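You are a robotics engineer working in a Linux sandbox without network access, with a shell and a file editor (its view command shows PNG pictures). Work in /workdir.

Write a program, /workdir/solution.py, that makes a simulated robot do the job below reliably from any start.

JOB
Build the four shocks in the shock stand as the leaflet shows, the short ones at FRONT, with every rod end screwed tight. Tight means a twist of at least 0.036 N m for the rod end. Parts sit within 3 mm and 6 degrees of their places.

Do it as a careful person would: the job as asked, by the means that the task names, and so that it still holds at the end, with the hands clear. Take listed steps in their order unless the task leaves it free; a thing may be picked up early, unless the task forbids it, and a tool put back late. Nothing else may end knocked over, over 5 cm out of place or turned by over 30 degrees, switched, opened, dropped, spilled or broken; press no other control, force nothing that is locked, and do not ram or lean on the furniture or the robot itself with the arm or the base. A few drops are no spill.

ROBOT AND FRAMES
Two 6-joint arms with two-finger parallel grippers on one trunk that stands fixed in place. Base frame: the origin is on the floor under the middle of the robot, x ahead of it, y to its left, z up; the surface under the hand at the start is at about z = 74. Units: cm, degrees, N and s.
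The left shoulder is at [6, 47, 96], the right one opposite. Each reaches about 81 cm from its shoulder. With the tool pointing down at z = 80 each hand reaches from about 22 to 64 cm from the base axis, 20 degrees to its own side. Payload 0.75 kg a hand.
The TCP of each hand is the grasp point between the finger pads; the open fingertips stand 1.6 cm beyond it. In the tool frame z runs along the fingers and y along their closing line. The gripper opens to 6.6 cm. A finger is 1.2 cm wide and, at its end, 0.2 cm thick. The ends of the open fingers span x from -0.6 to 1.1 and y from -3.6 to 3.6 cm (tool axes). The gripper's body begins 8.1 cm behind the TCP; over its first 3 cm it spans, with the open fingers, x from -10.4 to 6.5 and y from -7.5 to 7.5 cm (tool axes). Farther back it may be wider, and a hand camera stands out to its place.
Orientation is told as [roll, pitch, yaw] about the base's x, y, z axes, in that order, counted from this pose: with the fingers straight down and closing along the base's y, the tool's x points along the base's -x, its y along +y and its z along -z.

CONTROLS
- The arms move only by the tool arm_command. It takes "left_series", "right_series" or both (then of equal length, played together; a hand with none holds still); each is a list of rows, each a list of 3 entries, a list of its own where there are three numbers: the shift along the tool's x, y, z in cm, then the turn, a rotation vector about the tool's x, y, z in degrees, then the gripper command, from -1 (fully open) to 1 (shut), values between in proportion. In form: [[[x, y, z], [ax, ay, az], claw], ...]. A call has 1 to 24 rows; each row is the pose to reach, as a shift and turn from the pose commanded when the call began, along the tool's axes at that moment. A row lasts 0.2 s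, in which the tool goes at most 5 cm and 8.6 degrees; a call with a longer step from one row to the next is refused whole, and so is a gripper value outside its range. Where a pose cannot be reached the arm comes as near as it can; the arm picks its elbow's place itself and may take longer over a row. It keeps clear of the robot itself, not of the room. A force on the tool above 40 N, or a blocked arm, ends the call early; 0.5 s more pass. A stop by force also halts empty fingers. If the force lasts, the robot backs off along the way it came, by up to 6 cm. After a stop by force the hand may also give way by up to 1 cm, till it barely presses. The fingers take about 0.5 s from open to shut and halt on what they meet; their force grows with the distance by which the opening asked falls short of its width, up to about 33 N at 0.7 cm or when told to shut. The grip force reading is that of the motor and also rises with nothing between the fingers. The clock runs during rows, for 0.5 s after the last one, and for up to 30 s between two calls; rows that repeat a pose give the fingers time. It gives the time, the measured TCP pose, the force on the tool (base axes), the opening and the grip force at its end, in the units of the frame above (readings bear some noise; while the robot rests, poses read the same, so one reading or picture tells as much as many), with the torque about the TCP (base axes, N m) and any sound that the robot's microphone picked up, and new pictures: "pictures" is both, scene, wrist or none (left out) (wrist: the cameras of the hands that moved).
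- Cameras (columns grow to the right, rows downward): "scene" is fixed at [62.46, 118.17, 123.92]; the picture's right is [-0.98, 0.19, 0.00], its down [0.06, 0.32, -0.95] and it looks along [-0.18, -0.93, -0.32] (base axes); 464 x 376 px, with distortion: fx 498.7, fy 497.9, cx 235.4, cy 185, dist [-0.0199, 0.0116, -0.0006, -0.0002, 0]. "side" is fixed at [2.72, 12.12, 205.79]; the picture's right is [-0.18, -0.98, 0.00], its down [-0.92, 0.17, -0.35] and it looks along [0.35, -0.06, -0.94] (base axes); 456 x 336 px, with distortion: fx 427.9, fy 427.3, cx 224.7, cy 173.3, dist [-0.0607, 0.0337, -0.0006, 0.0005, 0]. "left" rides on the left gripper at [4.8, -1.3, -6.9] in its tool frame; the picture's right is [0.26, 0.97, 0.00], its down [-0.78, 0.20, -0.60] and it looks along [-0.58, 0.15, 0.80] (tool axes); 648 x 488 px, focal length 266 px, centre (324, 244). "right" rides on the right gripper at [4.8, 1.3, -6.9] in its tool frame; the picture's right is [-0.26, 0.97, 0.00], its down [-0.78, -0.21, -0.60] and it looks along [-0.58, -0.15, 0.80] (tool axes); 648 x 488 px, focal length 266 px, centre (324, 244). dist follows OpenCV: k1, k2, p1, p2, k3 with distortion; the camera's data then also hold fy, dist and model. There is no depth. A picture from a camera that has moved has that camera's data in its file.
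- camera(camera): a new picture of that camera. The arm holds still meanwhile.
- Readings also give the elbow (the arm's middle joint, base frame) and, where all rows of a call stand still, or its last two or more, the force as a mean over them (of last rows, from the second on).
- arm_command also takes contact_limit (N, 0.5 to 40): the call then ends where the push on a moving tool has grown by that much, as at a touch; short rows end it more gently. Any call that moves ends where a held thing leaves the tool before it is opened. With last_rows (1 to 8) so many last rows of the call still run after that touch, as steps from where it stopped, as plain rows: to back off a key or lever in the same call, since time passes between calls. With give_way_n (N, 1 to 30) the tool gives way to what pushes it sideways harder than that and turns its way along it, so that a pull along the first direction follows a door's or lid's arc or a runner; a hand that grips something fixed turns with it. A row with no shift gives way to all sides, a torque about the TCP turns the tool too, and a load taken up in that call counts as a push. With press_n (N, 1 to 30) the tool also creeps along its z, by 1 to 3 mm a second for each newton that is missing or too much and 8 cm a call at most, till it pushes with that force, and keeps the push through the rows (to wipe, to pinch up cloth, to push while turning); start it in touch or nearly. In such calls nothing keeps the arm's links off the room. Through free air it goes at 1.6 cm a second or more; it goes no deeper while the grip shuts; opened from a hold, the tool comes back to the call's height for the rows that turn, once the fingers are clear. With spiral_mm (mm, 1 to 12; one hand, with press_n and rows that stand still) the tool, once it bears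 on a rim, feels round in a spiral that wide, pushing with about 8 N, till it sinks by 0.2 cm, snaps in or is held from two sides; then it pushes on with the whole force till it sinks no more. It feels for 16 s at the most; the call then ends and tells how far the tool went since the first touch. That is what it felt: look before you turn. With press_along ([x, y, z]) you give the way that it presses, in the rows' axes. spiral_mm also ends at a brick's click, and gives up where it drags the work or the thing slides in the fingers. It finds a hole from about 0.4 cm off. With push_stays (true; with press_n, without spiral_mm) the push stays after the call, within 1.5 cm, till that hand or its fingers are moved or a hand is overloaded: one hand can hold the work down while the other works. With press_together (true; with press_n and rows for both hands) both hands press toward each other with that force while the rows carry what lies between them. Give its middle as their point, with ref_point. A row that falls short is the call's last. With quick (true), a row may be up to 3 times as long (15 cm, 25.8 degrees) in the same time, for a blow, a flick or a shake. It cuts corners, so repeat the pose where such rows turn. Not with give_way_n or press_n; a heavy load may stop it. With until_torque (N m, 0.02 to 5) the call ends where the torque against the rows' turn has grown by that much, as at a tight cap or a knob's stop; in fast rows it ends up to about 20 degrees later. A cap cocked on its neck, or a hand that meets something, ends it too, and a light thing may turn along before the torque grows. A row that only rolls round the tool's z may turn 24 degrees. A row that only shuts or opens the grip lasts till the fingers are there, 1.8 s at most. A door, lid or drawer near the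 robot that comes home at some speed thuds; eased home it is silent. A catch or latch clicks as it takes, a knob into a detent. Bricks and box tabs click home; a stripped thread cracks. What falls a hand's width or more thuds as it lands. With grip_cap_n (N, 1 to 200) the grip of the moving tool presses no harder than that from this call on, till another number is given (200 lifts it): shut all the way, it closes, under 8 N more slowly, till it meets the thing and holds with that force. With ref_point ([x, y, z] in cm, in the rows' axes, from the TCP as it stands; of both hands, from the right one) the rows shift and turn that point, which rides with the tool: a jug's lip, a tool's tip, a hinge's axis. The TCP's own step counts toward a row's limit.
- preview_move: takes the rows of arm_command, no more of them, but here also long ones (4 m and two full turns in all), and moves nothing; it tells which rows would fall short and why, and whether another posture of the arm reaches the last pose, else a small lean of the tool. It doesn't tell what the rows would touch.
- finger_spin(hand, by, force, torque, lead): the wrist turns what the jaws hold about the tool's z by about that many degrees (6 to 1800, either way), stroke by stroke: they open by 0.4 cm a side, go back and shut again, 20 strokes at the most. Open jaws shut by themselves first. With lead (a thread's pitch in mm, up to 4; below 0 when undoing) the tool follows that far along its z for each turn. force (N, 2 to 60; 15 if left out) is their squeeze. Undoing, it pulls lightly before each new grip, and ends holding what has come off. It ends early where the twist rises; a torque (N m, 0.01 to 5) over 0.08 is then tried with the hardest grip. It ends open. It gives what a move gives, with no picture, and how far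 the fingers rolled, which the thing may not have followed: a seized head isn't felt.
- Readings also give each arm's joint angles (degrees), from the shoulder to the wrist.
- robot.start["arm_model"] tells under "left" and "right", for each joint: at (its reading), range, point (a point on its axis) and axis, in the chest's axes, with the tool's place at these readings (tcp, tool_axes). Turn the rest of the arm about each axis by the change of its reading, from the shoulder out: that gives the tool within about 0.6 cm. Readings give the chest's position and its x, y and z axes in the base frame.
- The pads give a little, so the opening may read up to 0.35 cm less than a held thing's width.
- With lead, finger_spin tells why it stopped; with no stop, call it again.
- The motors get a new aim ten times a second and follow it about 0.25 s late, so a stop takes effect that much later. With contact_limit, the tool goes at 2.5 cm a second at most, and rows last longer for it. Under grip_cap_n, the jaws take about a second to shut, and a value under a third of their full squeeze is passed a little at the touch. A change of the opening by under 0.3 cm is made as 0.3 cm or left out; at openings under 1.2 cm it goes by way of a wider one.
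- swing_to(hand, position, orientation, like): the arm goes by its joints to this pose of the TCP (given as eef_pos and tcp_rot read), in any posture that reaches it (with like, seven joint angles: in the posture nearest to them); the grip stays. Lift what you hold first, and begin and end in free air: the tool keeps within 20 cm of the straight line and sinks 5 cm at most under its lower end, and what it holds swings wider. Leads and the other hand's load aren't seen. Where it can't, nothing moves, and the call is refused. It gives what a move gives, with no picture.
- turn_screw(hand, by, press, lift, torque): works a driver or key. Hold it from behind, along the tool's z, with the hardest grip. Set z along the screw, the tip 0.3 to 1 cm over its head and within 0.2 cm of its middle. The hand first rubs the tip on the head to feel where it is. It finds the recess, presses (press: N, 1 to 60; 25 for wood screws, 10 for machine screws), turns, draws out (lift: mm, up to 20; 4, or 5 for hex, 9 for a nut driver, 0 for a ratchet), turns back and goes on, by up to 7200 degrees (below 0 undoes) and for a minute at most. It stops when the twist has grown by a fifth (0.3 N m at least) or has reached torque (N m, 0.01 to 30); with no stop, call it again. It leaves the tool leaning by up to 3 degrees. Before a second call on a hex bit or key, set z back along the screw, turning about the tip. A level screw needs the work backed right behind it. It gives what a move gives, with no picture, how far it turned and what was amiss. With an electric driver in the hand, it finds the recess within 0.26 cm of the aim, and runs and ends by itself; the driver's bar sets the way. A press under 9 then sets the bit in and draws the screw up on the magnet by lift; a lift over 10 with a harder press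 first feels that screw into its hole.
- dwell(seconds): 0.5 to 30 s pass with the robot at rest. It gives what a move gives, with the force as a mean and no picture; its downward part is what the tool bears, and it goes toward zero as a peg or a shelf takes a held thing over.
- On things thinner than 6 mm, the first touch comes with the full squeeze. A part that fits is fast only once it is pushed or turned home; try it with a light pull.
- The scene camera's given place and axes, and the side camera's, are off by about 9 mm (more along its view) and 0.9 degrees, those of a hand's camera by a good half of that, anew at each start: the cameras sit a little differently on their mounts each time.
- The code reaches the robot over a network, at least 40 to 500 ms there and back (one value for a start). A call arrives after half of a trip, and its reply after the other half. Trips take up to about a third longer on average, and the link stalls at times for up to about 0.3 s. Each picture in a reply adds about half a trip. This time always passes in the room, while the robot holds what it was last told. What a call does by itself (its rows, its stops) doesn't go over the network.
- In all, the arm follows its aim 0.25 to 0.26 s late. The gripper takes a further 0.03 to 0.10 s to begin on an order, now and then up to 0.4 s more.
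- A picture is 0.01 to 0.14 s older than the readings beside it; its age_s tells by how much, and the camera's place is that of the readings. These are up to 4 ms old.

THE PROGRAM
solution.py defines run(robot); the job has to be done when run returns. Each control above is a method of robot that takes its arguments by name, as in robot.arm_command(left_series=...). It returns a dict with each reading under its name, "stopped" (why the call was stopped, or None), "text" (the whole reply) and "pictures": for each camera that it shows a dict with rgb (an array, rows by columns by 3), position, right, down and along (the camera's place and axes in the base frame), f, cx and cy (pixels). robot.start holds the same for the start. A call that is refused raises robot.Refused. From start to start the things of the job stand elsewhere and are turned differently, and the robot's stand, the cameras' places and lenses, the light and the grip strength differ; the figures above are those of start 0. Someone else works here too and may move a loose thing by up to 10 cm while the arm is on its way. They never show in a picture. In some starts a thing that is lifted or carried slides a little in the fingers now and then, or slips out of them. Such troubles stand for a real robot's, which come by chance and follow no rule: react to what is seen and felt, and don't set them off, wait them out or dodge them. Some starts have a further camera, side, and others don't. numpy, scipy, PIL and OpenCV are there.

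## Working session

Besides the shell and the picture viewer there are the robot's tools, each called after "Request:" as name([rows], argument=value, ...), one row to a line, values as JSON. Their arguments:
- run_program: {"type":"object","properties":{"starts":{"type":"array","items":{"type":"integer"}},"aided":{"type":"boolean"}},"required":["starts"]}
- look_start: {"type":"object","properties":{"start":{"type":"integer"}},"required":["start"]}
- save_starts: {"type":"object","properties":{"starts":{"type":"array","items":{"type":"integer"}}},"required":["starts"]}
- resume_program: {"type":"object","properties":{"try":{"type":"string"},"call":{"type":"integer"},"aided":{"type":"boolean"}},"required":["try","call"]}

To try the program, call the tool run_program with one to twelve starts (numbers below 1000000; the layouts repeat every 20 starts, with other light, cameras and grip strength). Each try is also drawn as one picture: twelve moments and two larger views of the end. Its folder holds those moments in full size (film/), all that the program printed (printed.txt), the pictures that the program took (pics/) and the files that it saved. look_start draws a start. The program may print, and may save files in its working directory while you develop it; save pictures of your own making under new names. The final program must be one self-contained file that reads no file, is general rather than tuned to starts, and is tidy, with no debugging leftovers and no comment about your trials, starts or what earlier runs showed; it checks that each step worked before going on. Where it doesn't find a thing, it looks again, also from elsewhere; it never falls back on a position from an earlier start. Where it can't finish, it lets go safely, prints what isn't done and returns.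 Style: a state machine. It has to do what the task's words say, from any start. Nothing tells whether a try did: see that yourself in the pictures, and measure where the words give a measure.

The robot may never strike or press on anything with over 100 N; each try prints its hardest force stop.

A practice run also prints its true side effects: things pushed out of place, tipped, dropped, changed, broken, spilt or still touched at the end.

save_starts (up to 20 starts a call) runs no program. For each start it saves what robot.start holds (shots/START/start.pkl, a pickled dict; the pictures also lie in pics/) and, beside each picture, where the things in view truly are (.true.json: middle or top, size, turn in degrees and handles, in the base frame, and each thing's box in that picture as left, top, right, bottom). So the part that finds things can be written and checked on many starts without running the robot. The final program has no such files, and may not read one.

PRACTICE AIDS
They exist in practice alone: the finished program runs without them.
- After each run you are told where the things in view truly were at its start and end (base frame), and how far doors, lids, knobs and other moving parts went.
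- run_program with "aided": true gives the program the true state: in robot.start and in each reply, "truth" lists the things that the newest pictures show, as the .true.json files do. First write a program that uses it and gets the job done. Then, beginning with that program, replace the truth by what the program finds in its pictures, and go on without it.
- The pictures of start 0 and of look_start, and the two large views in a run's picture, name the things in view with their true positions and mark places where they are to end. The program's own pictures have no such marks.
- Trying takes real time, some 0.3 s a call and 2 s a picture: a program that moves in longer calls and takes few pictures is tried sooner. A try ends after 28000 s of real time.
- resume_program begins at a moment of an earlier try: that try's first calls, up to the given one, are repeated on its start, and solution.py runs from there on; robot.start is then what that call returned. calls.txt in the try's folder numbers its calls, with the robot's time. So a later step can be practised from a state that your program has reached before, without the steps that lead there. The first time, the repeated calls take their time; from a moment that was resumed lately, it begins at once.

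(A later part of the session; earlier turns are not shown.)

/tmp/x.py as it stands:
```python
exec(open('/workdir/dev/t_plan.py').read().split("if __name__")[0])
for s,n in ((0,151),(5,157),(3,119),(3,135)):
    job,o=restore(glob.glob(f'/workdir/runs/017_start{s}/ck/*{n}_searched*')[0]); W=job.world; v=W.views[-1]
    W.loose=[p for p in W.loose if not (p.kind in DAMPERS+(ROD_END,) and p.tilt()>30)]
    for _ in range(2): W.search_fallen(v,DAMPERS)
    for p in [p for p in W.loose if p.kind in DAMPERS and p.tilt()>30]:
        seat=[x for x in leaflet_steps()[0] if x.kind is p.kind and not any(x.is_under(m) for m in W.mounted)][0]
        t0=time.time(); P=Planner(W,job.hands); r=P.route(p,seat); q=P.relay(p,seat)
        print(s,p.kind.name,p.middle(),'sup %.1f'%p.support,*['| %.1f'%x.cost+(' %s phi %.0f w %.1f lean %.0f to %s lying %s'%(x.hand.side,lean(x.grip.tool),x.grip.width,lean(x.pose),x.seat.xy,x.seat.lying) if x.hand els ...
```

```bash
cd /workdir && ls && wc -l src/* && cat build.py && cat /tmp/dry.py | head -80
```

```text
build.py
dev
old
pics
runs
shots
solution.py
src
start0
v
   360 src/10_core.py
   211 src/20_hand.py
   210 src/30_view.py
   353 src/40_parts.py
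   225 src/50_world.py
   390 src/60_plan.py
   531 src/70_job.py
  2280 total
#!/usr/bin/env python3
"""build.py            -> final solution.py (src only)
   build.py dev/x.py.. -> src + dev/log.py + the given files"""
import sys, glob
files = sorted(glob.glob('/workdir/src/[0-9]*.py'))
extra = [a for a in sys.argv[1:] if a.endswith('.py')]
sets = [a for a in sys.argv[1:] if '=' in a]
text = ''.join(open(f).read() for f in files)
if len(sys.argv) > 1:
    text += '\n\n' + open('/workdir/dev/log.py').read() + '\n' + '\n'.join(sets) + '\n' + ''.join('\n' + open(f).read() for f in extra)
compile(text, 'solution.py', 'exec')
open('/workdir/solution.py', 'w').write(text)
print(len(text.splitlines()), 'lines')
exec(open('/workdir/dev/off.py').read()); exec(open('/workdir/dev/fake.py').read())
import itertools
for pat in ('choose_','carry_','tighten_'):
    fs=sorted(glob.glob('/workdir/runs/024_start116/ck/*%s.pkl'%pat))
    for f in (fs[0],fs[len(fs)//2],fs[-1]):
        KEEP.clear(); FILES.clear()
        job=faked('024_start116',os.path.basename(f)); st=getattr(job,pat[:-1])
        for i in range(3):
            try: st=st()
            except Trouble as t: print('  trouble',t); break
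            if st is None: break
        print(os.path.basename(f), st and st.__name__)
```

```bash
cd /workdir && cat src/70_job*
```

```text
# ---------------------------------------------------------------------------------------------------------------------
# The job
# ---------------------------------------------------------------------------------------------------------------------

# Where to look for the stand, in the base frame, with y toward the hand's own side.
STAND_SEARCH = [(45, 10), (45, -10), (45, 30), (32, 10), (58, 15)]
# Looks over the bench: x, y toward the hand's own side, lean, heading off the arm's plane, roll.
SURVEY = [(-2, 0, 10, 0, 0), (-10, 6, 0, 0, 50), (2, 2, 35, -25, 0), (-12, 8, 15, 0, -60), (-2, 8, 30, 30, 20),
          (-12, 20, 10, 0, 110), (-16, 24, 0, 0, 0), (-12, 36, 5, 0, 40), (2, 24, 10, 0, 0), (6, 34, 15, 0, -30)]
SEARCH_GRID = [(x, y) for x in (-17, -4, 9) for y in (-42, -25, -8, 8, 25, 42)]
# Offsets for one try after another at getting a part in: x and y in units of the seat's play, and yaw.
SEEK = [(0, 0, 0), (0, 0, 0), (-1.4, 0, -8), (1.4, 0, 8), (0, -1.4, 14), (0, 1.4, -14), (-2, -1.8, 4), (2, 1.8, -4),
        (-2, 1.8, 20), (2, -1.8, -20)]
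# Pushing a part onto the tip of a rod, the hand strays outward by so much.
STRAY = 0.055
SEAT_TORQUE = 0.16
THREAD_PITCH, THREAD_TURNS = 0.07, 8.0
LIGHT_GRIP = 0.75
SLOT_PLAY = 7.0
MOST_SETBACKS = 40


class Job:
    """The state machine: each state is a method that returns the next state, or None at the end."""

    def __init__(self, robot):
        self.robot = robot
        self.hands = [Hand(robot, "left"), Hand(robot, "right")]
        self.world, self.steps = World(), leaflet_steps()
        self.filled, self.tight = {}, set()
        self.turns, self.tighten_tries = dict.fromkeys(self.steps[-1], 0.0), dict.fromkeys(self.steps[-1], 0)
        self.route = self.strokes = self.yaw = self.level = self.missed_at = None
        self.outlooks, self.searches, self.tries, self.setbacks = [], 0, 0, 0

    def run(self, state):
        while state:
            try:
                patience = MOST_SETBACKS + 8 * any(hand.load for hand in self.hands)
                state = self.finish() if self.setbacks > patience else state()
            except (Trouble, self.robot.Refused, ValueError, cv2.error) as trouble:
                self.setback(trouble)
                state = self.recover

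    def setback(self, reason):
        print("Setback:", reason)
        self.setbacks += 1

    def slack_rod_ends(self):
        """The seats whose rod ends are on and still worth turning."""
        return [seat for seat, tries in self.tighten_tries.items()
                if seat in self.filled and seat not in self.tight and tries < 4]

    # Moving and looking

    def planner(self):
        return Planner(self.world, self.hands)

    def other(self, hand):
        return self.hands[hand is self.hands[0]]

    def travel(self, hand, goal, *later):
        """Take a hand to a pose. The other hand is parked if it is in the way there or at the later poses."""
        other, planner = self.other(hand), self.planner()
        hand.regain_aim()
        room = min(planner.room(hand, pose, FULL_OPENING, other.solids(), 50.0, True) for pose in (goal, *later))
        path = None if room < 2.5 and not other.load else planner.path(hand, goal, other.solids())
        if path is None and not other.parked and not other.load:
            self.park(other)
            path = planner.path(hand, goal, other.solids())
        if path is None:
            raise Trouble("the %s hand has no free way" % hand.side)
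        hand.follow_joints(path)

    def park(self, hand):
        if not hand.parked:
            hand.regain_aim()
            path = self.planner().path(hand, hand.calibration.tool(PARKED), self.other(hand).solids())
            if path is None:
                raise Trouble("the %s hand has no free way back" % hand.side)
            hand.follow_joints(path)
            hand.parked = True

    def look(self, hand):
        other = self.other(hand)
        picture = self.robot.camera(camera=hand.side)["pictures"][hand.side]
        view = View(hand, picture, other.gripper.solids(round(other.opening, 1)).placed(other.pose()))
        loads = (each.load.kind.solids.placed(each.pose() @ each.held) for each in self.hands if each.load)
        view.locate(sum(loads, self.world.parts()))
        return view

    @staticmethod
    def outlook(hand, x, y, lean, heading=0.0, roll=0.0, distance=30.0, lowest=95.0, z=76.0):
        """A high pose from which a hand sees a place, leaning as little more than asked as reach allows; or None."""
        target = np.array([x, y, z])
        for more in range(0, 50, 4):
            R = tool_axes(hand.azimuth(target) + heading, lean + more) @ rot_z(roll)
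            short = lowest - hand.looking(target, R, distance).p[2]
            pose = hand.looking(target, R, distance + 1.3 * max(short, 0.0))
            if hand.slack(pose) > 0:
                return pose
        return None

    # States

    def find_stand(self):
        """Fix the bench frame; until then the hands only move high above the table."""
        self.world.loose = [Part(LONG_DAMPER, Pose(hole, np.eye(3))) for hole in RACK_HOLES]
        for hand, side in zip(self.hands[::-1], (-1, 1)):
            other = self.other(hand)
            other.regain_aim()
            other.follow_joints(other.joint_path(other.q, PARKED))
            other.parked = True
            for target in [None] + STAND_SEARCH:
                pose = target and self.outlook(hand, target[0], side * target[1], 15, 20 * side, distance=36, lowest=99)
                if pose:
                    hand.regain_aim()
                    hand.follow_joints(hand.joint_path(hand.q, hand.joints(pose)))
                if self._makes_out_stand(hand):
                    other.calibration.guess_bench(*hand.calibration.stand())
                    return self.survey
        self.setback("the shock stand was not found")
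        return None

    def _makes_out_stand(self, hand):
        picture = self.robot.camera(camera=hand.side)["pictures"][hand.side]
        rough = View(hand, picture).rough_stand()
        for flip in (0, 180) if rough else ():
            hand.calibration.guess_bench(rough[0], rough[1] + flip)
            if View(hand, picture).locate(self.world.parts()):
                return True
        hand.calibration.guess_bench(np.zeros(2), 0.0)
        return False

    def survey(self):
        """Each hand looks over its half of the bench, which also calibrates its arm."""
        views = []
        for hand in sorted(self.hands, key=lambda hand: hand.parked):
            self.park(self.other(hand))
            side = np.sign(hand.calibration.shoulder()[1])
            for x, y, lean, heading, roll in SURVEY:
                pose = self.outlook(hand, x, side * y, lean, side * heading, side * roll)
                if pose:
                    self.travel(hand, pose)
                    views.append(self.look(hand))
        views = [view for view in views if view.located or view.locate(self.world.parts())]
        if any(sum(view.hand is hand for view in views) < 3 for hand in self.hands):
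            raise Trouble("a camera has made out too little of the bench")
        self.world.take_in_survey(views)
        return self.choose

    def choose(self):
        """The next part of the leaflet's first unfinished step."""
        if self.slack_rod_ends():
            return self.run_down
        for step in self.steps:
            seats = [seat for seat in step if seat not in self.filled]
            if seats:
                self.route, self.yaw, self.tries = self.planner().next_route(seats), None, 0
                return self.approach if self.route else self.search
        return self.finish

    def search(self):
        """Take another look, first where a part went missing, then all over the table."""
        if not self.outlooks:
            self.searches += 1
            if self.searches > 3:
                return self.finish
            near = [] if self.missed_at is None else [tuple(self.missed_at[:2])] * 2
            grid = sorted(SEARCH_GRID, key=lambda xy: norm(np.subtract(xy, near[0] if near else 0)))
            self.outlooks = [(xy, 70 * ((self.searches + k) % 3 - 1)) for k, xy in enumerate(near + grid)]
        self._look_over(*self.outlooks.pop(0))
        return self.choose

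    def _look_over(self, xy, roll):
        hand = min(self.hands, key=lambda hand: norm(hand.calibration.shoulder()[:2] - xy))
        planner = self.planner()
        for pose in (self.outlook(hand, *xy, 5, roll=roll, distance=25, lowest=92), self.outlook(hand, *xy, 5)):
            if pose and planner.room(hand, pose, FULL_OPENING, planner.obstacles(), 0.0) > 1.5:
                hand.want_opening(FULL_OPENING)
                self.travel(hand, pose)
                self.world.take_in(self.look(hand))
                break

    def approach(self):
        """Hover by the part and see exactly where it is now."""
        route = self.route
        hand, part, planned = route.hand, route.part, route.pose
        hand.want_opening(route.opening)
        self.travel(hand, backed_off(planned), planned)
        view = self.look(hand)
        self.world.take_in(view, part)
        if part not in self.world.loose or not self.world.examine(part, view):
            self.setback("a %s is not where it was" % part.kind.name)
            self.world.distrust(part)
            hand.mishaps.append(planned)
            self.missed_at = part.middle()
            return self.choose
        _, route.pose, route.opening = self.planner().pick(hand, part, route.grip, heading_of(planned))
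        if route.pose is None:
            self.setback("a %s cannot be taken as planned" % part.kind.name)
            return self.choose
        change = route.pose.minus(planned)
        if norm(change[:3]) < 2.5 and norm(change[3:]) < 25:
            return self.pick
        self.setbacks += 0.2
        return self.approach

    def pick(self):
        route = self.route
        hand, part = route.hand, route.part
        point, way = route.grip.tool.into(UP * route.grip.tip), unit(UP - route.pose.R[2, 1] * route.pose.R[:, 1])
        high, above = route.pose.shifted(3.2 * way), route.pose.shifted(0.9 * way)
        hand.want_opening(route.opening)
        hand.follow(hand.pose().line_to(high, 1.5) + high.line_to(above, 0.8))
        hand.settle(above, point, sideways=0.1, upright=0.3, tries=3)
        hand.settle(route.pose, point, sideways=0.15, upright=0.1, tries=3)
        hand.set_opening(0.0)
        held = hand.pose().inverse() @ min(part.frames(), key=lambda frame: frame.R[:, 2] @ route.pose.R[:, 2])
        held.p[1] -= held.out_of(UP * route.grip.tip)[1]
        if not self._grips(hand):
            self.setback("the fingers missed a %s" % part.kind.name)
            self.world.distrust(part)
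            hand.mishaps.append(route.pose)
            self._let_go(hand, route.opening, 4.0)
            return self.choose
        self.world.take_away(part)
        hand.load, hand.held = part, held
        self.outlooks, self.searches = [], 0
        hand.straight(hand.pose().shifted(3.0 * UP), 0.8)
        return self.carry

    def _grips(self, hand):
        width = self.route.grip.width
        return (0.7 * width - 0.15 if width > 2 else 0.12) < hand.opening < max(width, 1.1) + 0.3

    def _let_go(self, hand, opening, rise):
        hand.load = None
        hand.set_opening(opening)
        hand.straight(self.planner().raised(hand, hand.pose(), hand.pose().p[2] + rise), 1.0)

    def carry(self):
        """Bring the part over its seat, and see with both cameras how it sits in the fingers."""
        route = self.route
        hand, seat, observer = route.hand, route.seat, self.other(route.hand)
        for look in range(4):
            planner, there = self.planner(), look + self.tries > 0
            choices = [seat.yaws] if seat.yaws and there else [[self.yaw], None] if there else [None]
            plans = [planner.place(hand, hand.load, hand.held, route.grip.width, seat, yaws) for yaws in choices]
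            if plans[-1][0] >= NO_WAY:
                return self.put_aside
            _, self.yaw, self.level = next(plan for plan in plans if plan[0] < NO_WAY)
            hover, low = (seat.at(z, self.yaw) @ seat.tool(hand.held) for z in (seat.clear, self.level))
            change = hover.minus(hand.pose())
            if look and norm(change[:3]) < 1.2 and norm(change[3:]) < 7:
                break
            if there and norm(change[3:]) < 60:
                hand.straight(hover, 1.0)
            else:
                self.travel(hand, hover, low)
            if seat.lying:
                return self.insert if self._grips(hand) else self.lose
            views, path = [self.look(hand)], planner.watch(observer, hand, low, seat)
            if path:
                observer.want_opening(FULL_OPENING)
                observer.regain_aim()
                observer.follow_joints(path)
            if path is not None:
                views.append(self.look(observer))
            if not self._grips(hand):
                return self.lose
            if not self._measure_load(hand, views) and seat.name and len(route.part.put_aside_by) < 5:
                self.setback("a %s sits badly in the fingers" % seat.kind.name)
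                return self.put_aside
        return self.insert

    def _measure_load(self, hand, views):
        tool = hand.pose()
        part = seen_in_hand(hand.load.kind, tool, hand.held, views, self.world.cover())
        if part and part.kind in DAMPERS and len(views) > 1:
            spins = np.arange(0, 180, 3)
            part.pose = Pose(part.pose.p, part.pose.R @ rot_z(bearing(part.pose.R.T @ tool.R[:, 1]) - 90))
            self.route.misfits = self.route.misfits * 0.7 + eye_misfits(part, views[1], spins)
            part.pose = Pose(part.pose.p, part.pose.R @ rot_z(spins[self.route.misfits.argmin()]))
        if part:
            hand.held = tool.inverse() @ part.pose
        return part

    def insert(self):
        """Lower the part in short pushes for as long as the readings show it going in."""
        hand, seat = self.route.hand, self.route.seat
        dx, dy, spin = SEEK[self.tries]
        tool, foot, outward = seat.tool(hand.held), hand.held.p, rot_z(hand.azimuth(hand.pose().p))[:, 0]
        offset = seat.play * np.array([dx, dy, 0]) - STRAY * outward * (seat.kind in (CUP, ROD_END))

        def at(z):
            return seat.at(z, self.yaw + spin * bool(seat.yaws)).shifted(offset) @ tool

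        def height():
            return hand.pose().out_of(foot)[2]

        above = at(seat.entry + 0.45)
        if norm(above.minus(hand.pose()) * [1, 1, 1, 0.3, 0.3, 0.3]) > 1.3:
            hand.straight(above, 0.8)
        hand.settle(above, foot, sideways=seat.play, upright=0.25)
        z, before = seat.entry, np.inf
        while z < before - 0.25 and (z > self.level + 0.2 or before == np.inf):
            hand.creep(at(max(z - 1.3, self.level - seat.push)), foot, rows=4)
            z, before = height(), z
        if z < self.level + seat.leeway and (seat not in self.turns or self._has_caught(hand, seat, z)):
            return self.release
        self.tries += 1
        hand.straight(at(seat.clear), 0.8)
        if self.tries < len(SEEK):
            return self.carry
        self.setback("a %s will not go in" % seat.kind.name)
        return self.put_aside

    def _has_caught(self, hand, seat, z):
        """Whether a rod end, pushed down to z, has taken hold of its rod: then a light pull lifts the whole shock."""
        observer, pressed, lift = self.other(hand), hand.pose(), 0.0
        before = self.look(observer)
        for pull in (0.6, 0.75, 0.9, 1.1):
            if lift < 0.35:
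                hand.creep(pressed.shifted(pull * UP), hand.held.p, rows=2)
                lift = hand.pose().p[2] - pressed.p[2]
        rise = self.world.rise_on(seat, before, self.look(observer))
        if z > self.level + 0.08 if rise is None else rise < lift / 3:
            return False
        hand.creep(pressed.shifted(-0.3 * UP), hand.held.p, rows=3)
        return True

    def release(self):
        hand, seat = self.route.hand, self.route.seat
        tip = hand.pose().out_of(PAD)[:, 2].min()
        self._let_go(hand, self.route.grip.width + 1.0, max(2.5, seat.clear - tip))
        return self.check

    def _inspect(self, hand, seat, yaws, highest):
        """The part on a seat, as the pictures have it. Unless it is plainly low enough, look from more sides."""
        views = [self.look(looker) for looker in self.hands if not looker.parked]
        for heading in (0, 35, -35, None):
            seen = self.world.seen_on(seat, yaws, views)
            if heading is None or seen.support > 0.45 and seen.pose.p[2] < highest:
                return seen
            middle = seat.seated + seat.kind.height / 2
            pose = self.outlook(hand, *seat.xy, 30, heading, distance=20, lowest=92, z=middle)
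            if pose:
                hand.want_opening(FULL_OPENING)
                self.travel(hand, pose)
                views.append(self.look(hand))

    def check(self):
        """See whether the part sits where it should."""
        hand, seat, part = self.route.hand, self.route.seat, self.route.part
        highest = seat.seated + (0.75 if seat.kind is ROD_END else 0.3)
        seen = self._inspect(hand, seat, [self.yaw], highest)
        if seen.support < 0.3:
            self.setback("a %s did not stay in its place" % seat.kind.name)
            self.missed_at = seen.middle()
        elif seat.name and seen.pose.p[2] < highest:
            part.pose = seat.at(seat.seated, self.yaw)
            self.world.mounted.append(part)
            self.filled[seat] = part
            print("In place:", seat.name)
        else:
            if seat.name:
                self.setback("a %s sits too high" % seat.kind.name)
            part.pose, part.support = seen.pose, 2.0
            part.spread = IN_HOLE if seat.kind in DAMPERS and not seat.lying else RESTING
            part.failures += 0.3
            self.world.loose.append(part)
        return self.choose

    def put_aside(self):
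        """Stand the part somewhere free, to be taken again with another grip."""
        route, planner = self.route, self.planner()
        hand = route.hand
        route.part.failures += 1
        route.part.put_aside_by.append(hand)
        self.setbacks += 0.5
        rests = [rest for rest in planner.rests(hand.load) if norm(rest.xy - route.seat.xy) > 0.1]
        for rest in sorted(rests, key=lambda rest: norm(rest.xy - hand.pose().p[:2])):
            if planner.place(hand, hand.load, hand.held, route.grip.width, rest)[1] is not None:
                route.seat, route.stops, self.tries = rest, 0, 0
                return self.carry
        raise Trouble("there is no place to put a %s down" % hand.load.kind.name)

    def lose(self):
        """A part has slipped out. Over its seat it may have dropped into place; elsewhere it has to be found again."""
        hand, part = self.route.hand, self._load_as_held()
        self.setback("a %s slipped from the fingers" % part.kind.name)
        self.missed_at = part.middle()
        if self.yaw is not None and self.route.seat.is_under(part):
            return self.release
        hand.load = None
        hand.set_opening(FULL_OPENING / 2)
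        return self.retrace

    def retrace(self):
        """Look for a part where it slipped out, before anything can knock it over unseen."""
        known = list(self.world.loose)
        for roll in (0, 70, -70):
            self._look_over(self.missed_at[:2], roll)
            new = [part for part in self.world.loose if part not in known]
            if any(part.kind is self.route.part.kind and part.support > 0.7 for part in new):
                break
        return self.choose

    def _load_as_held(self):
        hand = self.route.hand
        return Part(hand.load.kind, hand.pose() @ hand.held)

    def run_down(self):
        """Spin a rod end down its thread in brisk strokes, with a grip so light that it slips at the thread's end."""
        seat = self.slack_rod_ends()[0]
        self.tighten_tries[seat] += 1
        strokes = self.strokes = self.planner().strokes(self.filled[seat], seat)
        hand, first, last = strokes.hand, strokes.first, strokes.last
        hand.want_opening(SWING_OPENING)
        self.travel(hand, strokes.at(first, 3.5), *[strokes.at(heading) for heading in np.linspace(first, last, 5)])
        hand.straight(strokes.at(first), 0.8)
        poses, openings = [], []
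        while self.turns[seat] < THREAD_TURNS:
            rise = THREAD_PITCH * (THREAD_TURNS - self.turns[seat]) / 2
            for start, end, opening in ((first, last, LIGHT_GRIP), (last, first, SWING_OPENING)):
                swing = strokes.swing(start, end, strokes.step, rise)
                poses += swing + swing[-1:]
                openings += [opening] * (len(swing) + 1)
            self.turns[seat] += (first - last) / 360
        if poses:
            hand.follow(poses, openings=openings, quick=True)
        return self.tighten

    def tighten(self):
        """Turn on with a full grip. The rod end is tight once its eye stands still while the fingers twist on it."""
        strokes = self.strokes
        hand, seat, first = strokes.hand, strokes.seat, strokes.first
        eye, twist, turned = None, 0.0, 0.0
        while turned < THREAD_TURNS:
            hand.settle(strokes.at(first), strokes.point, sideways=0.2, upright=0.3, tries=2)
            strokes.eye = self.world.eye_on(seat, self.look(hand))
            if strokes.eye is None:
                break
            if eye is None or abs(wrap(strokes.eye - eye, 180)) > 9:
                eye, twist = strokes.eye, 0.0
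            if abs(wrap(twist, 180)) > 27:
                return self.centre
            hand.want_opening(0.0)
            hand.follow(strokes.swing(first, strokes.last, 7.6), until_torque=SEAT_TORQUE)
            advance = wrap(first - heading_of(hand.pose()) - 150) + 150
            twist, turned = twist + advance, turned + max(advance / 360, 0.15)
            hand.want_opening(SWING_OPENING)
            hand.follow(strokes.swing(first - advance, first, strokes.step), quick=True)
        self._let_go(hand, SWING_OPENING + 0.6, 3.5)
        seen = self._inspect(hand, seat, EYE_YAWS, seat.seated + 0.1)
        if seen.support < 0.3:
            self.world.mounted.remove(self.filled.pop(seat))
            self.missed_at, self.turns[seat] = seen.middle(), 0.0
        self.setback(seat.name + (" does not get tight" if seat in self.filled else " has come off"))
        return self.choose

    def centre(self):
        """The twist has turned the damper to one side of its slot. Take the rod end by its shank, make sure of that
        with a light turn, turn it back, and see that its eye has followed by as much."""
        strokes = self.strokes
        hand, seat, eye = strokes.hand, strokes.seat, strokes.eye
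        headings = np.arange(strokes.first - 10, strokes.last, -5)
        low = min(headings, key=lambda heading: abs(wrap(heading + 5 - eye, 180)))
        hand.follow(strokes.swing(strokes.first, low + 10, strokes.step), quick=True)
        eyes = []
        for start, end, opening in ((low + 10, low, LIGHT_GRIP), (low, low + SLOT_PLAY, 0.0)):
            hand.settle(strokes.at(start), strokes.point, sideways=0.15, upright=0.3, tries=3)
            hand.want_opening(opening)
            hand.follow(strokes.swing(start, end, 3.0))
            hand.set_opening(SWING_OPENING)
            eyes.append(self.world.eye_on(seat, self.look(hand)))
        strokes.centrings += 1
        if strokes.centrings < 3 and None not in eyes and abs(wrap(eyes[1] - eyes[0] - SLOT_PLAY, 180)) > 4:
            hand.follow(strokes.swing(low + SLOT_PLAY, strokes.first, strokes.step), quick=True)
            return self.tighten
        self._let_go(hand, SWING_OPENING + 0.6, 3.5)
        if self._inspect(hand, seat, EYE_YAWS, seat.seated + 0.1).pose.p[2] < seat.seated + 0.1:
            self.tight.add(seat)
            print("Tight:", seat.name)
        else:
            self.setback(seat.name + " is stuck too high")
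        return self.choose

    def recover(self):
        """After a stop or a refusal, go on with what a hand still holds, or else lift the hands clear."""
        route = self.route
        if route and route.hand.load:
            part, self.tries = self._load_as_held(), 0
            route.stops += 1
            if not self._grips(route.hand):
                return self.lose
            if route.seat in self.turns and route.seat.is_under(part) and part.pose.p[2] < route.seat.entry + 0.1:
                # A rod end that may have caught its rod must not be pulled away.
                return self.release
            return self.carry if route.stops % 3 else self.put_aside
        for hand in self.hands:
            if not hand.parked and hand.pose().p[2] < 92:
                self._let_go(hand, min(hand.opening + 1.0, FULL_OPENING), 4.0)
        return self.choose if self.world.views else self.survey

    def _set_down(self, hand):
        """Lower a load until it is about to touch something, and let it go."""
        planner, pose = self.planner(), hand.pose()
        while planner.room(hand, pose.shifted(-0.3 * UP), hand.opening, planner.obstacles(hand.load), 0.0, True) > 0:
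            pose = pose.shifted(-0.3 * UP)
        hand.straight(pose, 0.8)
        self._let_go(hand, hand.opening + 1.0, 4.0)

    def finish(self):
        for hand in sorted(self.hands, key=lambda hand: not hand.load):
            try:
                if hand.load:
                    self._set_down(hand)
                self.park(hand)
            except (Trouble, self.robot.Refused) as trouble:
                print("The %s hand stays where it is: %s" % (hand.side, trouble))
        undone = [seat.name + " is not in place" for step in self.steps for seat in step if seat not in self.filled]
        undone += [seat.name + " is not tight" for seat in self.turns if seat in self.filled and seat not in self.tight]
        print("Not done: " + "; ".join(undone) if undone else "All four shocks are built and their rod ends are tight.")


def run(robot):
    job = Job(robot)
    job.run(job.find_stand)
```

```bash
cd /workdir && timeout 500 python3 /tmp/dry.py 2>&1 | tail -30; awk 'length>120{print FILENAME": "FNR}' src/*
```

```text
Setback: a short damper is not where it was
0049_choose_.pkl approach
Setback: a short spring is not where it was
0372_choose_.pkl approach
All four shocks are built and their rod ends are tight.
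0774_choose_.pkl None
0056_carry_.pkl check
Setback: a short spring slipped from the fingers
0361_carry_.pkl check
0713_carry_.pkl insert
0525_tighten_.pkl centre
Setback: the rod end of shock 2 is stuck too high
0673_tighten_.pkl run_down
Setback: the rod end of shock 1 is stuck too high
0749_tighten_.pkl run_down
```

```bash
cd /workdir && cp -r src old/src_028 && python3 build.py dev/job.py SETBACKS=40
```

```text
2440 lines
```

Request:
run_program(starts=[128,131,133,134])

```text
start 128: the program ran to its end; ended at 1590 s after 743 calls; force stops 0; side effects: none; picture: runs/028_start128/film.png
truly, at the start (base frame, cm): short damper middle [56.5, -3.8, 80.4], turned -90.0 degrees; spring collar middle [38.5, 6.2, 75.3], turned -90.0 degrees; short spring middle [57.7, -29.2, 77.9], turned -41.0 degrees; spring cup middle [34.8, -13.6, 75.3], turned -22.0 degrees; short damper middle [56.5, 7.2, 80.4], turned -65.0 degrees; spring collar middle [38.5, 0.4, 75.3], turned -90.0 degrees; short spring middle [40.7, -35.3, 77.9], turned 9.0 degrees; spring cup middle [38.5, -18.9, 75.3], turned -90.0 degrees; long damper middle [56.5, -9.3, 81.2], turned -110.0 degrees; spring collar middle [38.5, -5.4, 75.3], turned -90.0 degrees; long spring middle [54.3, -55.3, 77.8], turned 54.0 degrees; spring cup middle [34.6, -31.4, 75.3], turned 28.0 degrees; long damper middle [56.5, 1.7, 81.2], turned -80.0 degrees; spring collar middle [44.4, 17.5, 74.4], turned -47.0 degrees; long spring middle [48.3, -60.7, 77.8], turned 135.0 degrees; spring cup middle [43.5, -43.8, 75.3], turned -67.0 degrees
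truly, at the end (base frame, cm): short damper middle [50.0, -19.5, 81.2], turned -89.0 degrees; spring collar middle [50.0, -29.0, 78.7], turned -123.0 degrees; short spring middle [50.0, -19.4, 82.1], turned -29.0 degrees; spring cup middle [50.0, -14.6, 85.1], turned -53.0 degrees; short damper middle [50.0, -14.7, 81.2], turned -91.0 degrees; spring collar middle [50.0, -19.4, 78.7], turned -75.0 degrees; short spring middle [50.0, -14.6, 82.1], turned 38.0 degrees; spring cup middle [50.0, -24.2, 86.7], turned -147.0 degrees; long damper middle [49.9, -24.2, 82.0], turned -90.0 degrees; spring collar middle [49.9, -24.2, 78.7], turned -86.0 degrees; long spring middle [50.0, -24.2, 82.9], turned 83.0 degrees; spring cup middle [50.0, -19.4, 85.1], turned 22.0 degrees; long damper middle [50.0, -29.0, 82.0], turned -90.0 degrees; spring collar middle [50.0, -14.6, 78.7], turned -111.0 degrees; long spring middle [50.1, -28.9, 82.9], turned 162.0 degrees; spring cup middle [50.1, -29.0, 86.7], turned -58.0 degrees
In place: the short damper of shock 2
In place: the long damper of shock 3
In place: the short damper of shock 1
In place: the long damper of shock 4
In place: the collar of shock 4
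In place: the collar of shock 2
In place: the collar of shock 3
In place: the collar of shock 1
In place: the long spring of shock 4
In place: the short spring of shock 1
In place: the long spring of shock 3
In place: the short spring of shock 2
Setback: the fingers missed a cup
In place: the cup of shock 4
In place: the cup of shock 2
In place: the cup of shock 1
In place: the cup of shock 3
In place: the rod end of shock 3
Tight: the rod end of shock 3
In place: the rod end of shock 1
Tight: the rod end of shock 1
In place: the rod end of shock 4
Setback: the right arm stopped: stopped in row 8 (right hand): the held thing left the tool; the commanded pose is now the measured one
Tight: the rod end of shock 4
In place: the rod end of shock 2
Tight: the rod end of shock 2
All four shocks are built and their rod ends are tight.

start 131: the program ran to its end; ended at 1373 s after 670 calls; force stops 0; side effects: none; picture: runs/028_start131/film.png
truly, at the start (base frame, cm): short damper middle [51.5, 11.2, 80.4], turned -90.0 degrees; spring collar middle [42.9, 35.0, 74.4], turned -40.0 degrees; short spring middle [58.0, -22.7, 77.0], turned -148.0 degrees; spring cup middle [32.3, 0.7, 75.3], turned -135.0 degrees; short damper middle [51.5, 22.2, 80.4], turned -65.0 degrees; spring collar middle [33.5, 15.4, 75.3], turned -90.0 degrees; short spring middle [29.8, -16.7, 77.9], turned 137.0 degrees; spring cup middle [30.2, -5.1, 75.3], turned -52.0 degrees; long damper middle [51.5, 5.7, 81.2], turned -110.0 degrees; spring collar middle [33.5, 9.6, 75.3], turned -90.0 degrees; long spring middle [41.8, -40.3, 77.8], turned -66.0 degrees; spring cup middle [33.5, -9.7, 75.3], turned -90.0 degrees; long damper middle [51.5, 16.7, 81.2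], turned -80.0 degrees; spring collar middle [41.0, 21.2, 75.3], turned -90.0 degrees; long spring middle [58.7, -32.7, 77.8], turned 68.0 degrees; spring cup middle [35.0, -14.2, 75.3], turned -81.0 degrees
truly, at the end (base frame, cm): short damper middle [45.1, 0.3, 81.2], turned -88.0 degrees; spring collar middle [45.1, 0.4, 78.7], turned -34.0 degrees; short spring middle [45.1, 0.4, 82.1], turned -125.0 degrees; spring cup middle [45.0, -14.0, 86.7], turned -149.0 degrees; short damper middle [45.0, -4.4, 81.2], turned -90.0 degrees; spring collar middle [44.9, -9.2, 78.7], turned -163.0 degrees; short spring middle [45.0, -4.4, 82.1], turned 156.0 degrees; spring cup middle [44.9, -9.2, 86.7], turned -65.0 degrees; long damper middle [45.0, -14.0, 82.0], turned -90.0 degrees; spring collar middle [45.0, -14.0, 78.7], turned -83.0 degrees; long spring middle [44.9, -9.2, 82.9], turned -35.0 degrees; spring cup middle [45.1, 0.3, 85.1], turned -79.0 degrees; long damper middle [44.9, -9.2, 82.0], turned -90.0 degrees; spring collar middle [45.0, -4.5, 78.7], turned -99.0 degrees; long spring middle [45.0, -14.0, 82.9], turned 99.0 degrees; spring cup middle [45.0, -4.5, 85.1], turned -89.0 degrees
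In place: the short damper of shock 1
In place: the short damper of shock 2
In place: the long damper of shock 4
In place: the long damper of shock 3
In place: the collar of shock 4
Setback: the fingers missed a collar
In place: the collar of shock 1
In place: the collar of shock 3
In place: the collar of shock 2
In place: the long spring of shock 4
In place: the long spring of shock 3
In place: the short spring of shock 1
In place: the short spring of shock 2
In place: the cup of shock 4
In place: the cup of shock 2
In place: the cup of shock 3
In place: the cup of shock 1
In place: the rod end of shock 3
Tight: the rod end of shock 3
In place: the rod end of shock 1
Setback: the left arm stopped: stopped in row 13 (left hand): the held thing left the tool; the commanded pose is now the measured one
Tight: the rod end of shock 1
In place: the rod end of shock 2
Tight: the rod end of shock 2
In place: the rod end of shock 4
Tight: the rod end of shock 4
All four shocks are built and their rod ends are tight.

start 133: the program ran to its end; ended at 1436 s after 684 calls; force stops 0; side effects: none; picture: runs/028_start133/film.png
truly, at the start (base frame, cm): short damper middle [51.5, 11.2, 80.4], turned -90.0 degrees; spring collar middle [33.5, 21.2, 75.3], turned -90.0 degrees; short spring middle [53.2, -19.2, 77.9], turned 103.0 degrees; spring cup middle [29.2, 9.0, 75.3], turned 179.0 degrees; short damper middle [51.5, 22.2, 80.4], turned -65.0 degrees; spring collar middle [33.5, 15.4, 75.3], turned -90.0 degrees; short spring middle [41.0, -30.2, 77.9], turned 0.0 degrees; spring cup middle [40.2, -22.1, 75.3], turned -114.0 degrees; long damper middle [51.5, 5.7, 81.2], turned -110.0 degrees; spring collar middle [33.5, 9.6, 75.3],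 turned -90.0 degrees; long spring middle [59.0, -34.0, 77.8], turned 46.0 degrees; spring cup middle [29.2, -27.0, 75.3], turned 86.0 degrees; long damper middle [51.5, 16.7, 81.2], turned -80.0 degrees; spring collar middle [41.0, 21.2, 75.3], turned -90.0 degrees; long spring middle [51.2, -43.4, 77.8], turned -33.0 degrees; spring cup middle [29.2, -16.5, 75.3], turned -9.0 degrees
truly, at the end (base frame, cm): short damper middle [45.0, 0.5, 81.2], turned -91.0 degrees; spring collar middle [44.9, -4.4, 78.7], turned -175.0 degrees; short spring middle [45.0, 0.5, 82.1], turned 92.0 degrees; spring cup middle [45.0, 0.5, 85.1], turned -168.0 degrees; short damper middle [45.0, -4.5, 81.2], turned -90.0 degrees; spring collar middle [45.0, -9.2, 78.7], turned -65.0 degrees; short spring middle [44.9, -4.4, 82.1], turned 27.0 degrees; spring cup middle [44.9, -4.5, 85.1], turned -101.0 degrees; long damper middle [44.9, -14.1, 82.0], turned -90.0 degrees; spring collar middle [44.9, -14.1, 78.7], turned -83.0 degrees; long spring middle [44.9, -14.1, 82.9], turned 69.0 degrees; spring cup middle [44.9, -14.1, 86.7], turned 81.0 degrees; long damper middle [45.0, -9.2, 82.0], turned -90.0 degrees; spring collar middle [44.9, 0.5, 78.7], turned -112.0 degrees; long spring middle [45.0, -9.2, 82.9], turned 4.0 degrees; spring cup middle [45.0, -9.2, 86.7], turned -17.0 degrees
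In place: the short damper of shock 2
In place: the short damper of shock 1
In place: the long damper of shock 3
In place: the long damper of shock 4
In place: the collar of shock 1
In place: the collar of shock 4
In place: the collar of shock 2
In place: the collar of shock 3
In place: the long spring of shock 4
In place: the long spring of shock 3
In place: the short spring of shock 2
In place: the short spring of shock 1
In place: the cup of shock 3
In place: the cup of shock 1
In place: the cup of shock 2
In place: the cup of shock 4
In place: the rod end of shock 3
Tight: the rod end of shock 3
In place: the rod end of shock 2
Tight: the rod end of shock 2
In place: the rod end of shock 4
Tight: the rod end of shock 4
In place: the rod end of shock 1
Tight: the rod end of shock 1
All four shocks are built and their rod ends are tight.

start 134: the program ran to its end; ended at 1582 s after 799 calls; force stops 0; side effects: none; picture: runs/028_start134/film.png
truly, at the start (base frame, cm): short damper middle [51.5, 11.2, 80.4], turned -90.0 degrees; spring collar middle [33.5, 21.2, 75.3], turned -90.0 degrees; short spring middle [58.5, -12.7, 77.0], turned 68.0 degrees; spring cup middle [38.7, -20.7, 75.3], turned -120.0 degrees; short damper middle [51.5, 22.2, 80.4], turned -65.0 degrees; spring collar middle [33.5, 15.4, 75.3], turned -90.0 degrees; short spring middle [42.8, -26.8, 77.9], turned -70.0 degrees; spring cup middle [31.5, 3.8, 75.3], turned 130.0 degrees; long damper middle [51.5, 5.7, 81.2], turned -110.0 degrees; spring collar middle [33.1, -2.8, 75.3], turned 106.0 degrees; long spring middle [50.4, -33.3, 78.7], turned -108.0 degrees; spring cup middle [30.3, -10.8, 75.3], turned 1.0 degrees; long damper middle [51.5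, 16.7, 81.2], turned -80.0 degrees; spring collar middle [41.0, 21.2, 75.3], turned -90.0 degrees; long spring middle [37.6, -44.1, 75.2], turned 1.0 degrees; spring cup middle [33.2, -17.3, 75.3], turned -102.0 degrees
truly, at the end (base frame, cm): short damper middle [45.0, 0.5, 81.2], turned -89.0 degrees; spring collar middle [45.0, -4.5, 78.7], turned -95.0 degrees; short spring middle [45.0, 0.5, 82.1], turned 86.0 degrees; spring cup middle [45.0, -14.0, 86.7], turned -79.0 degrees; short damper middle [45.0, -4.4, 81.2], turned -90.0 degrees; spring collar middle [45.1, -13.9, 78.7], turned -77.0 degrees; short spring middle [44.9, -4.4, 82.1], turned -59.0 degrees; spring cup middle [45.0, 0.5, 85.1], turned 146.0 degrees; long damper middle [45.0, -14.0, 82.0], turned -90.0 degrees; spring collar middle [45.0, -9.3, 78.7], turned 158.0 degrees; long spring middle [45.1, -13.9, 82.9], turned -68.0 degrees; spring cup middle [45.0, -4.5, 85.1], turned 14.0 degrees; long damper middle [44.9, -9.2, 82.0], turned -89.0 degrees; spring collar middle [45.0, 0.5, 78.7], turned -126.0 degrees; long spring middle [44.9, -9.2, 82.9], turned -49.0 degrees; spring cup middle [44.9, -9.2, 86.7], turned -137.0 degrees
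In place: the short damper of shock 1
In place: the short damper of shock 2
In place: the long damper of shock 3
In place: the long damper of shock 4
In place: the collar of shock 1
Setback: the fingers missed a collar
In place: the collar of shock 4
In place: the collar of shock 2
In place: the collar of shock 3
In place: the long spring of shock 4
In place: the short spring of shock 2
In place: the short spring of shock 1
In place: the long spring of shock 3
In place: the cup of shock 4
In place: the cup of shock 1
In place: the cup of shock 2
In place: the cup of shock 3
In place: the rod end of shock 3
Tight: the rod end of shock 3
In place: the rod end of shock 4
Setback: the right arm stopped: stopped in row 9 (right hand): the held thing left the tool; the commanded pose is now the measured one
Tight: the rod end of shock 4
In place: the rod end of shock 2
Tight: the rod end of shock 2
In place: the rod end of shock 1
Tight: the rod end of shock 1
All four shocks are built and their rod ends are tight.
```

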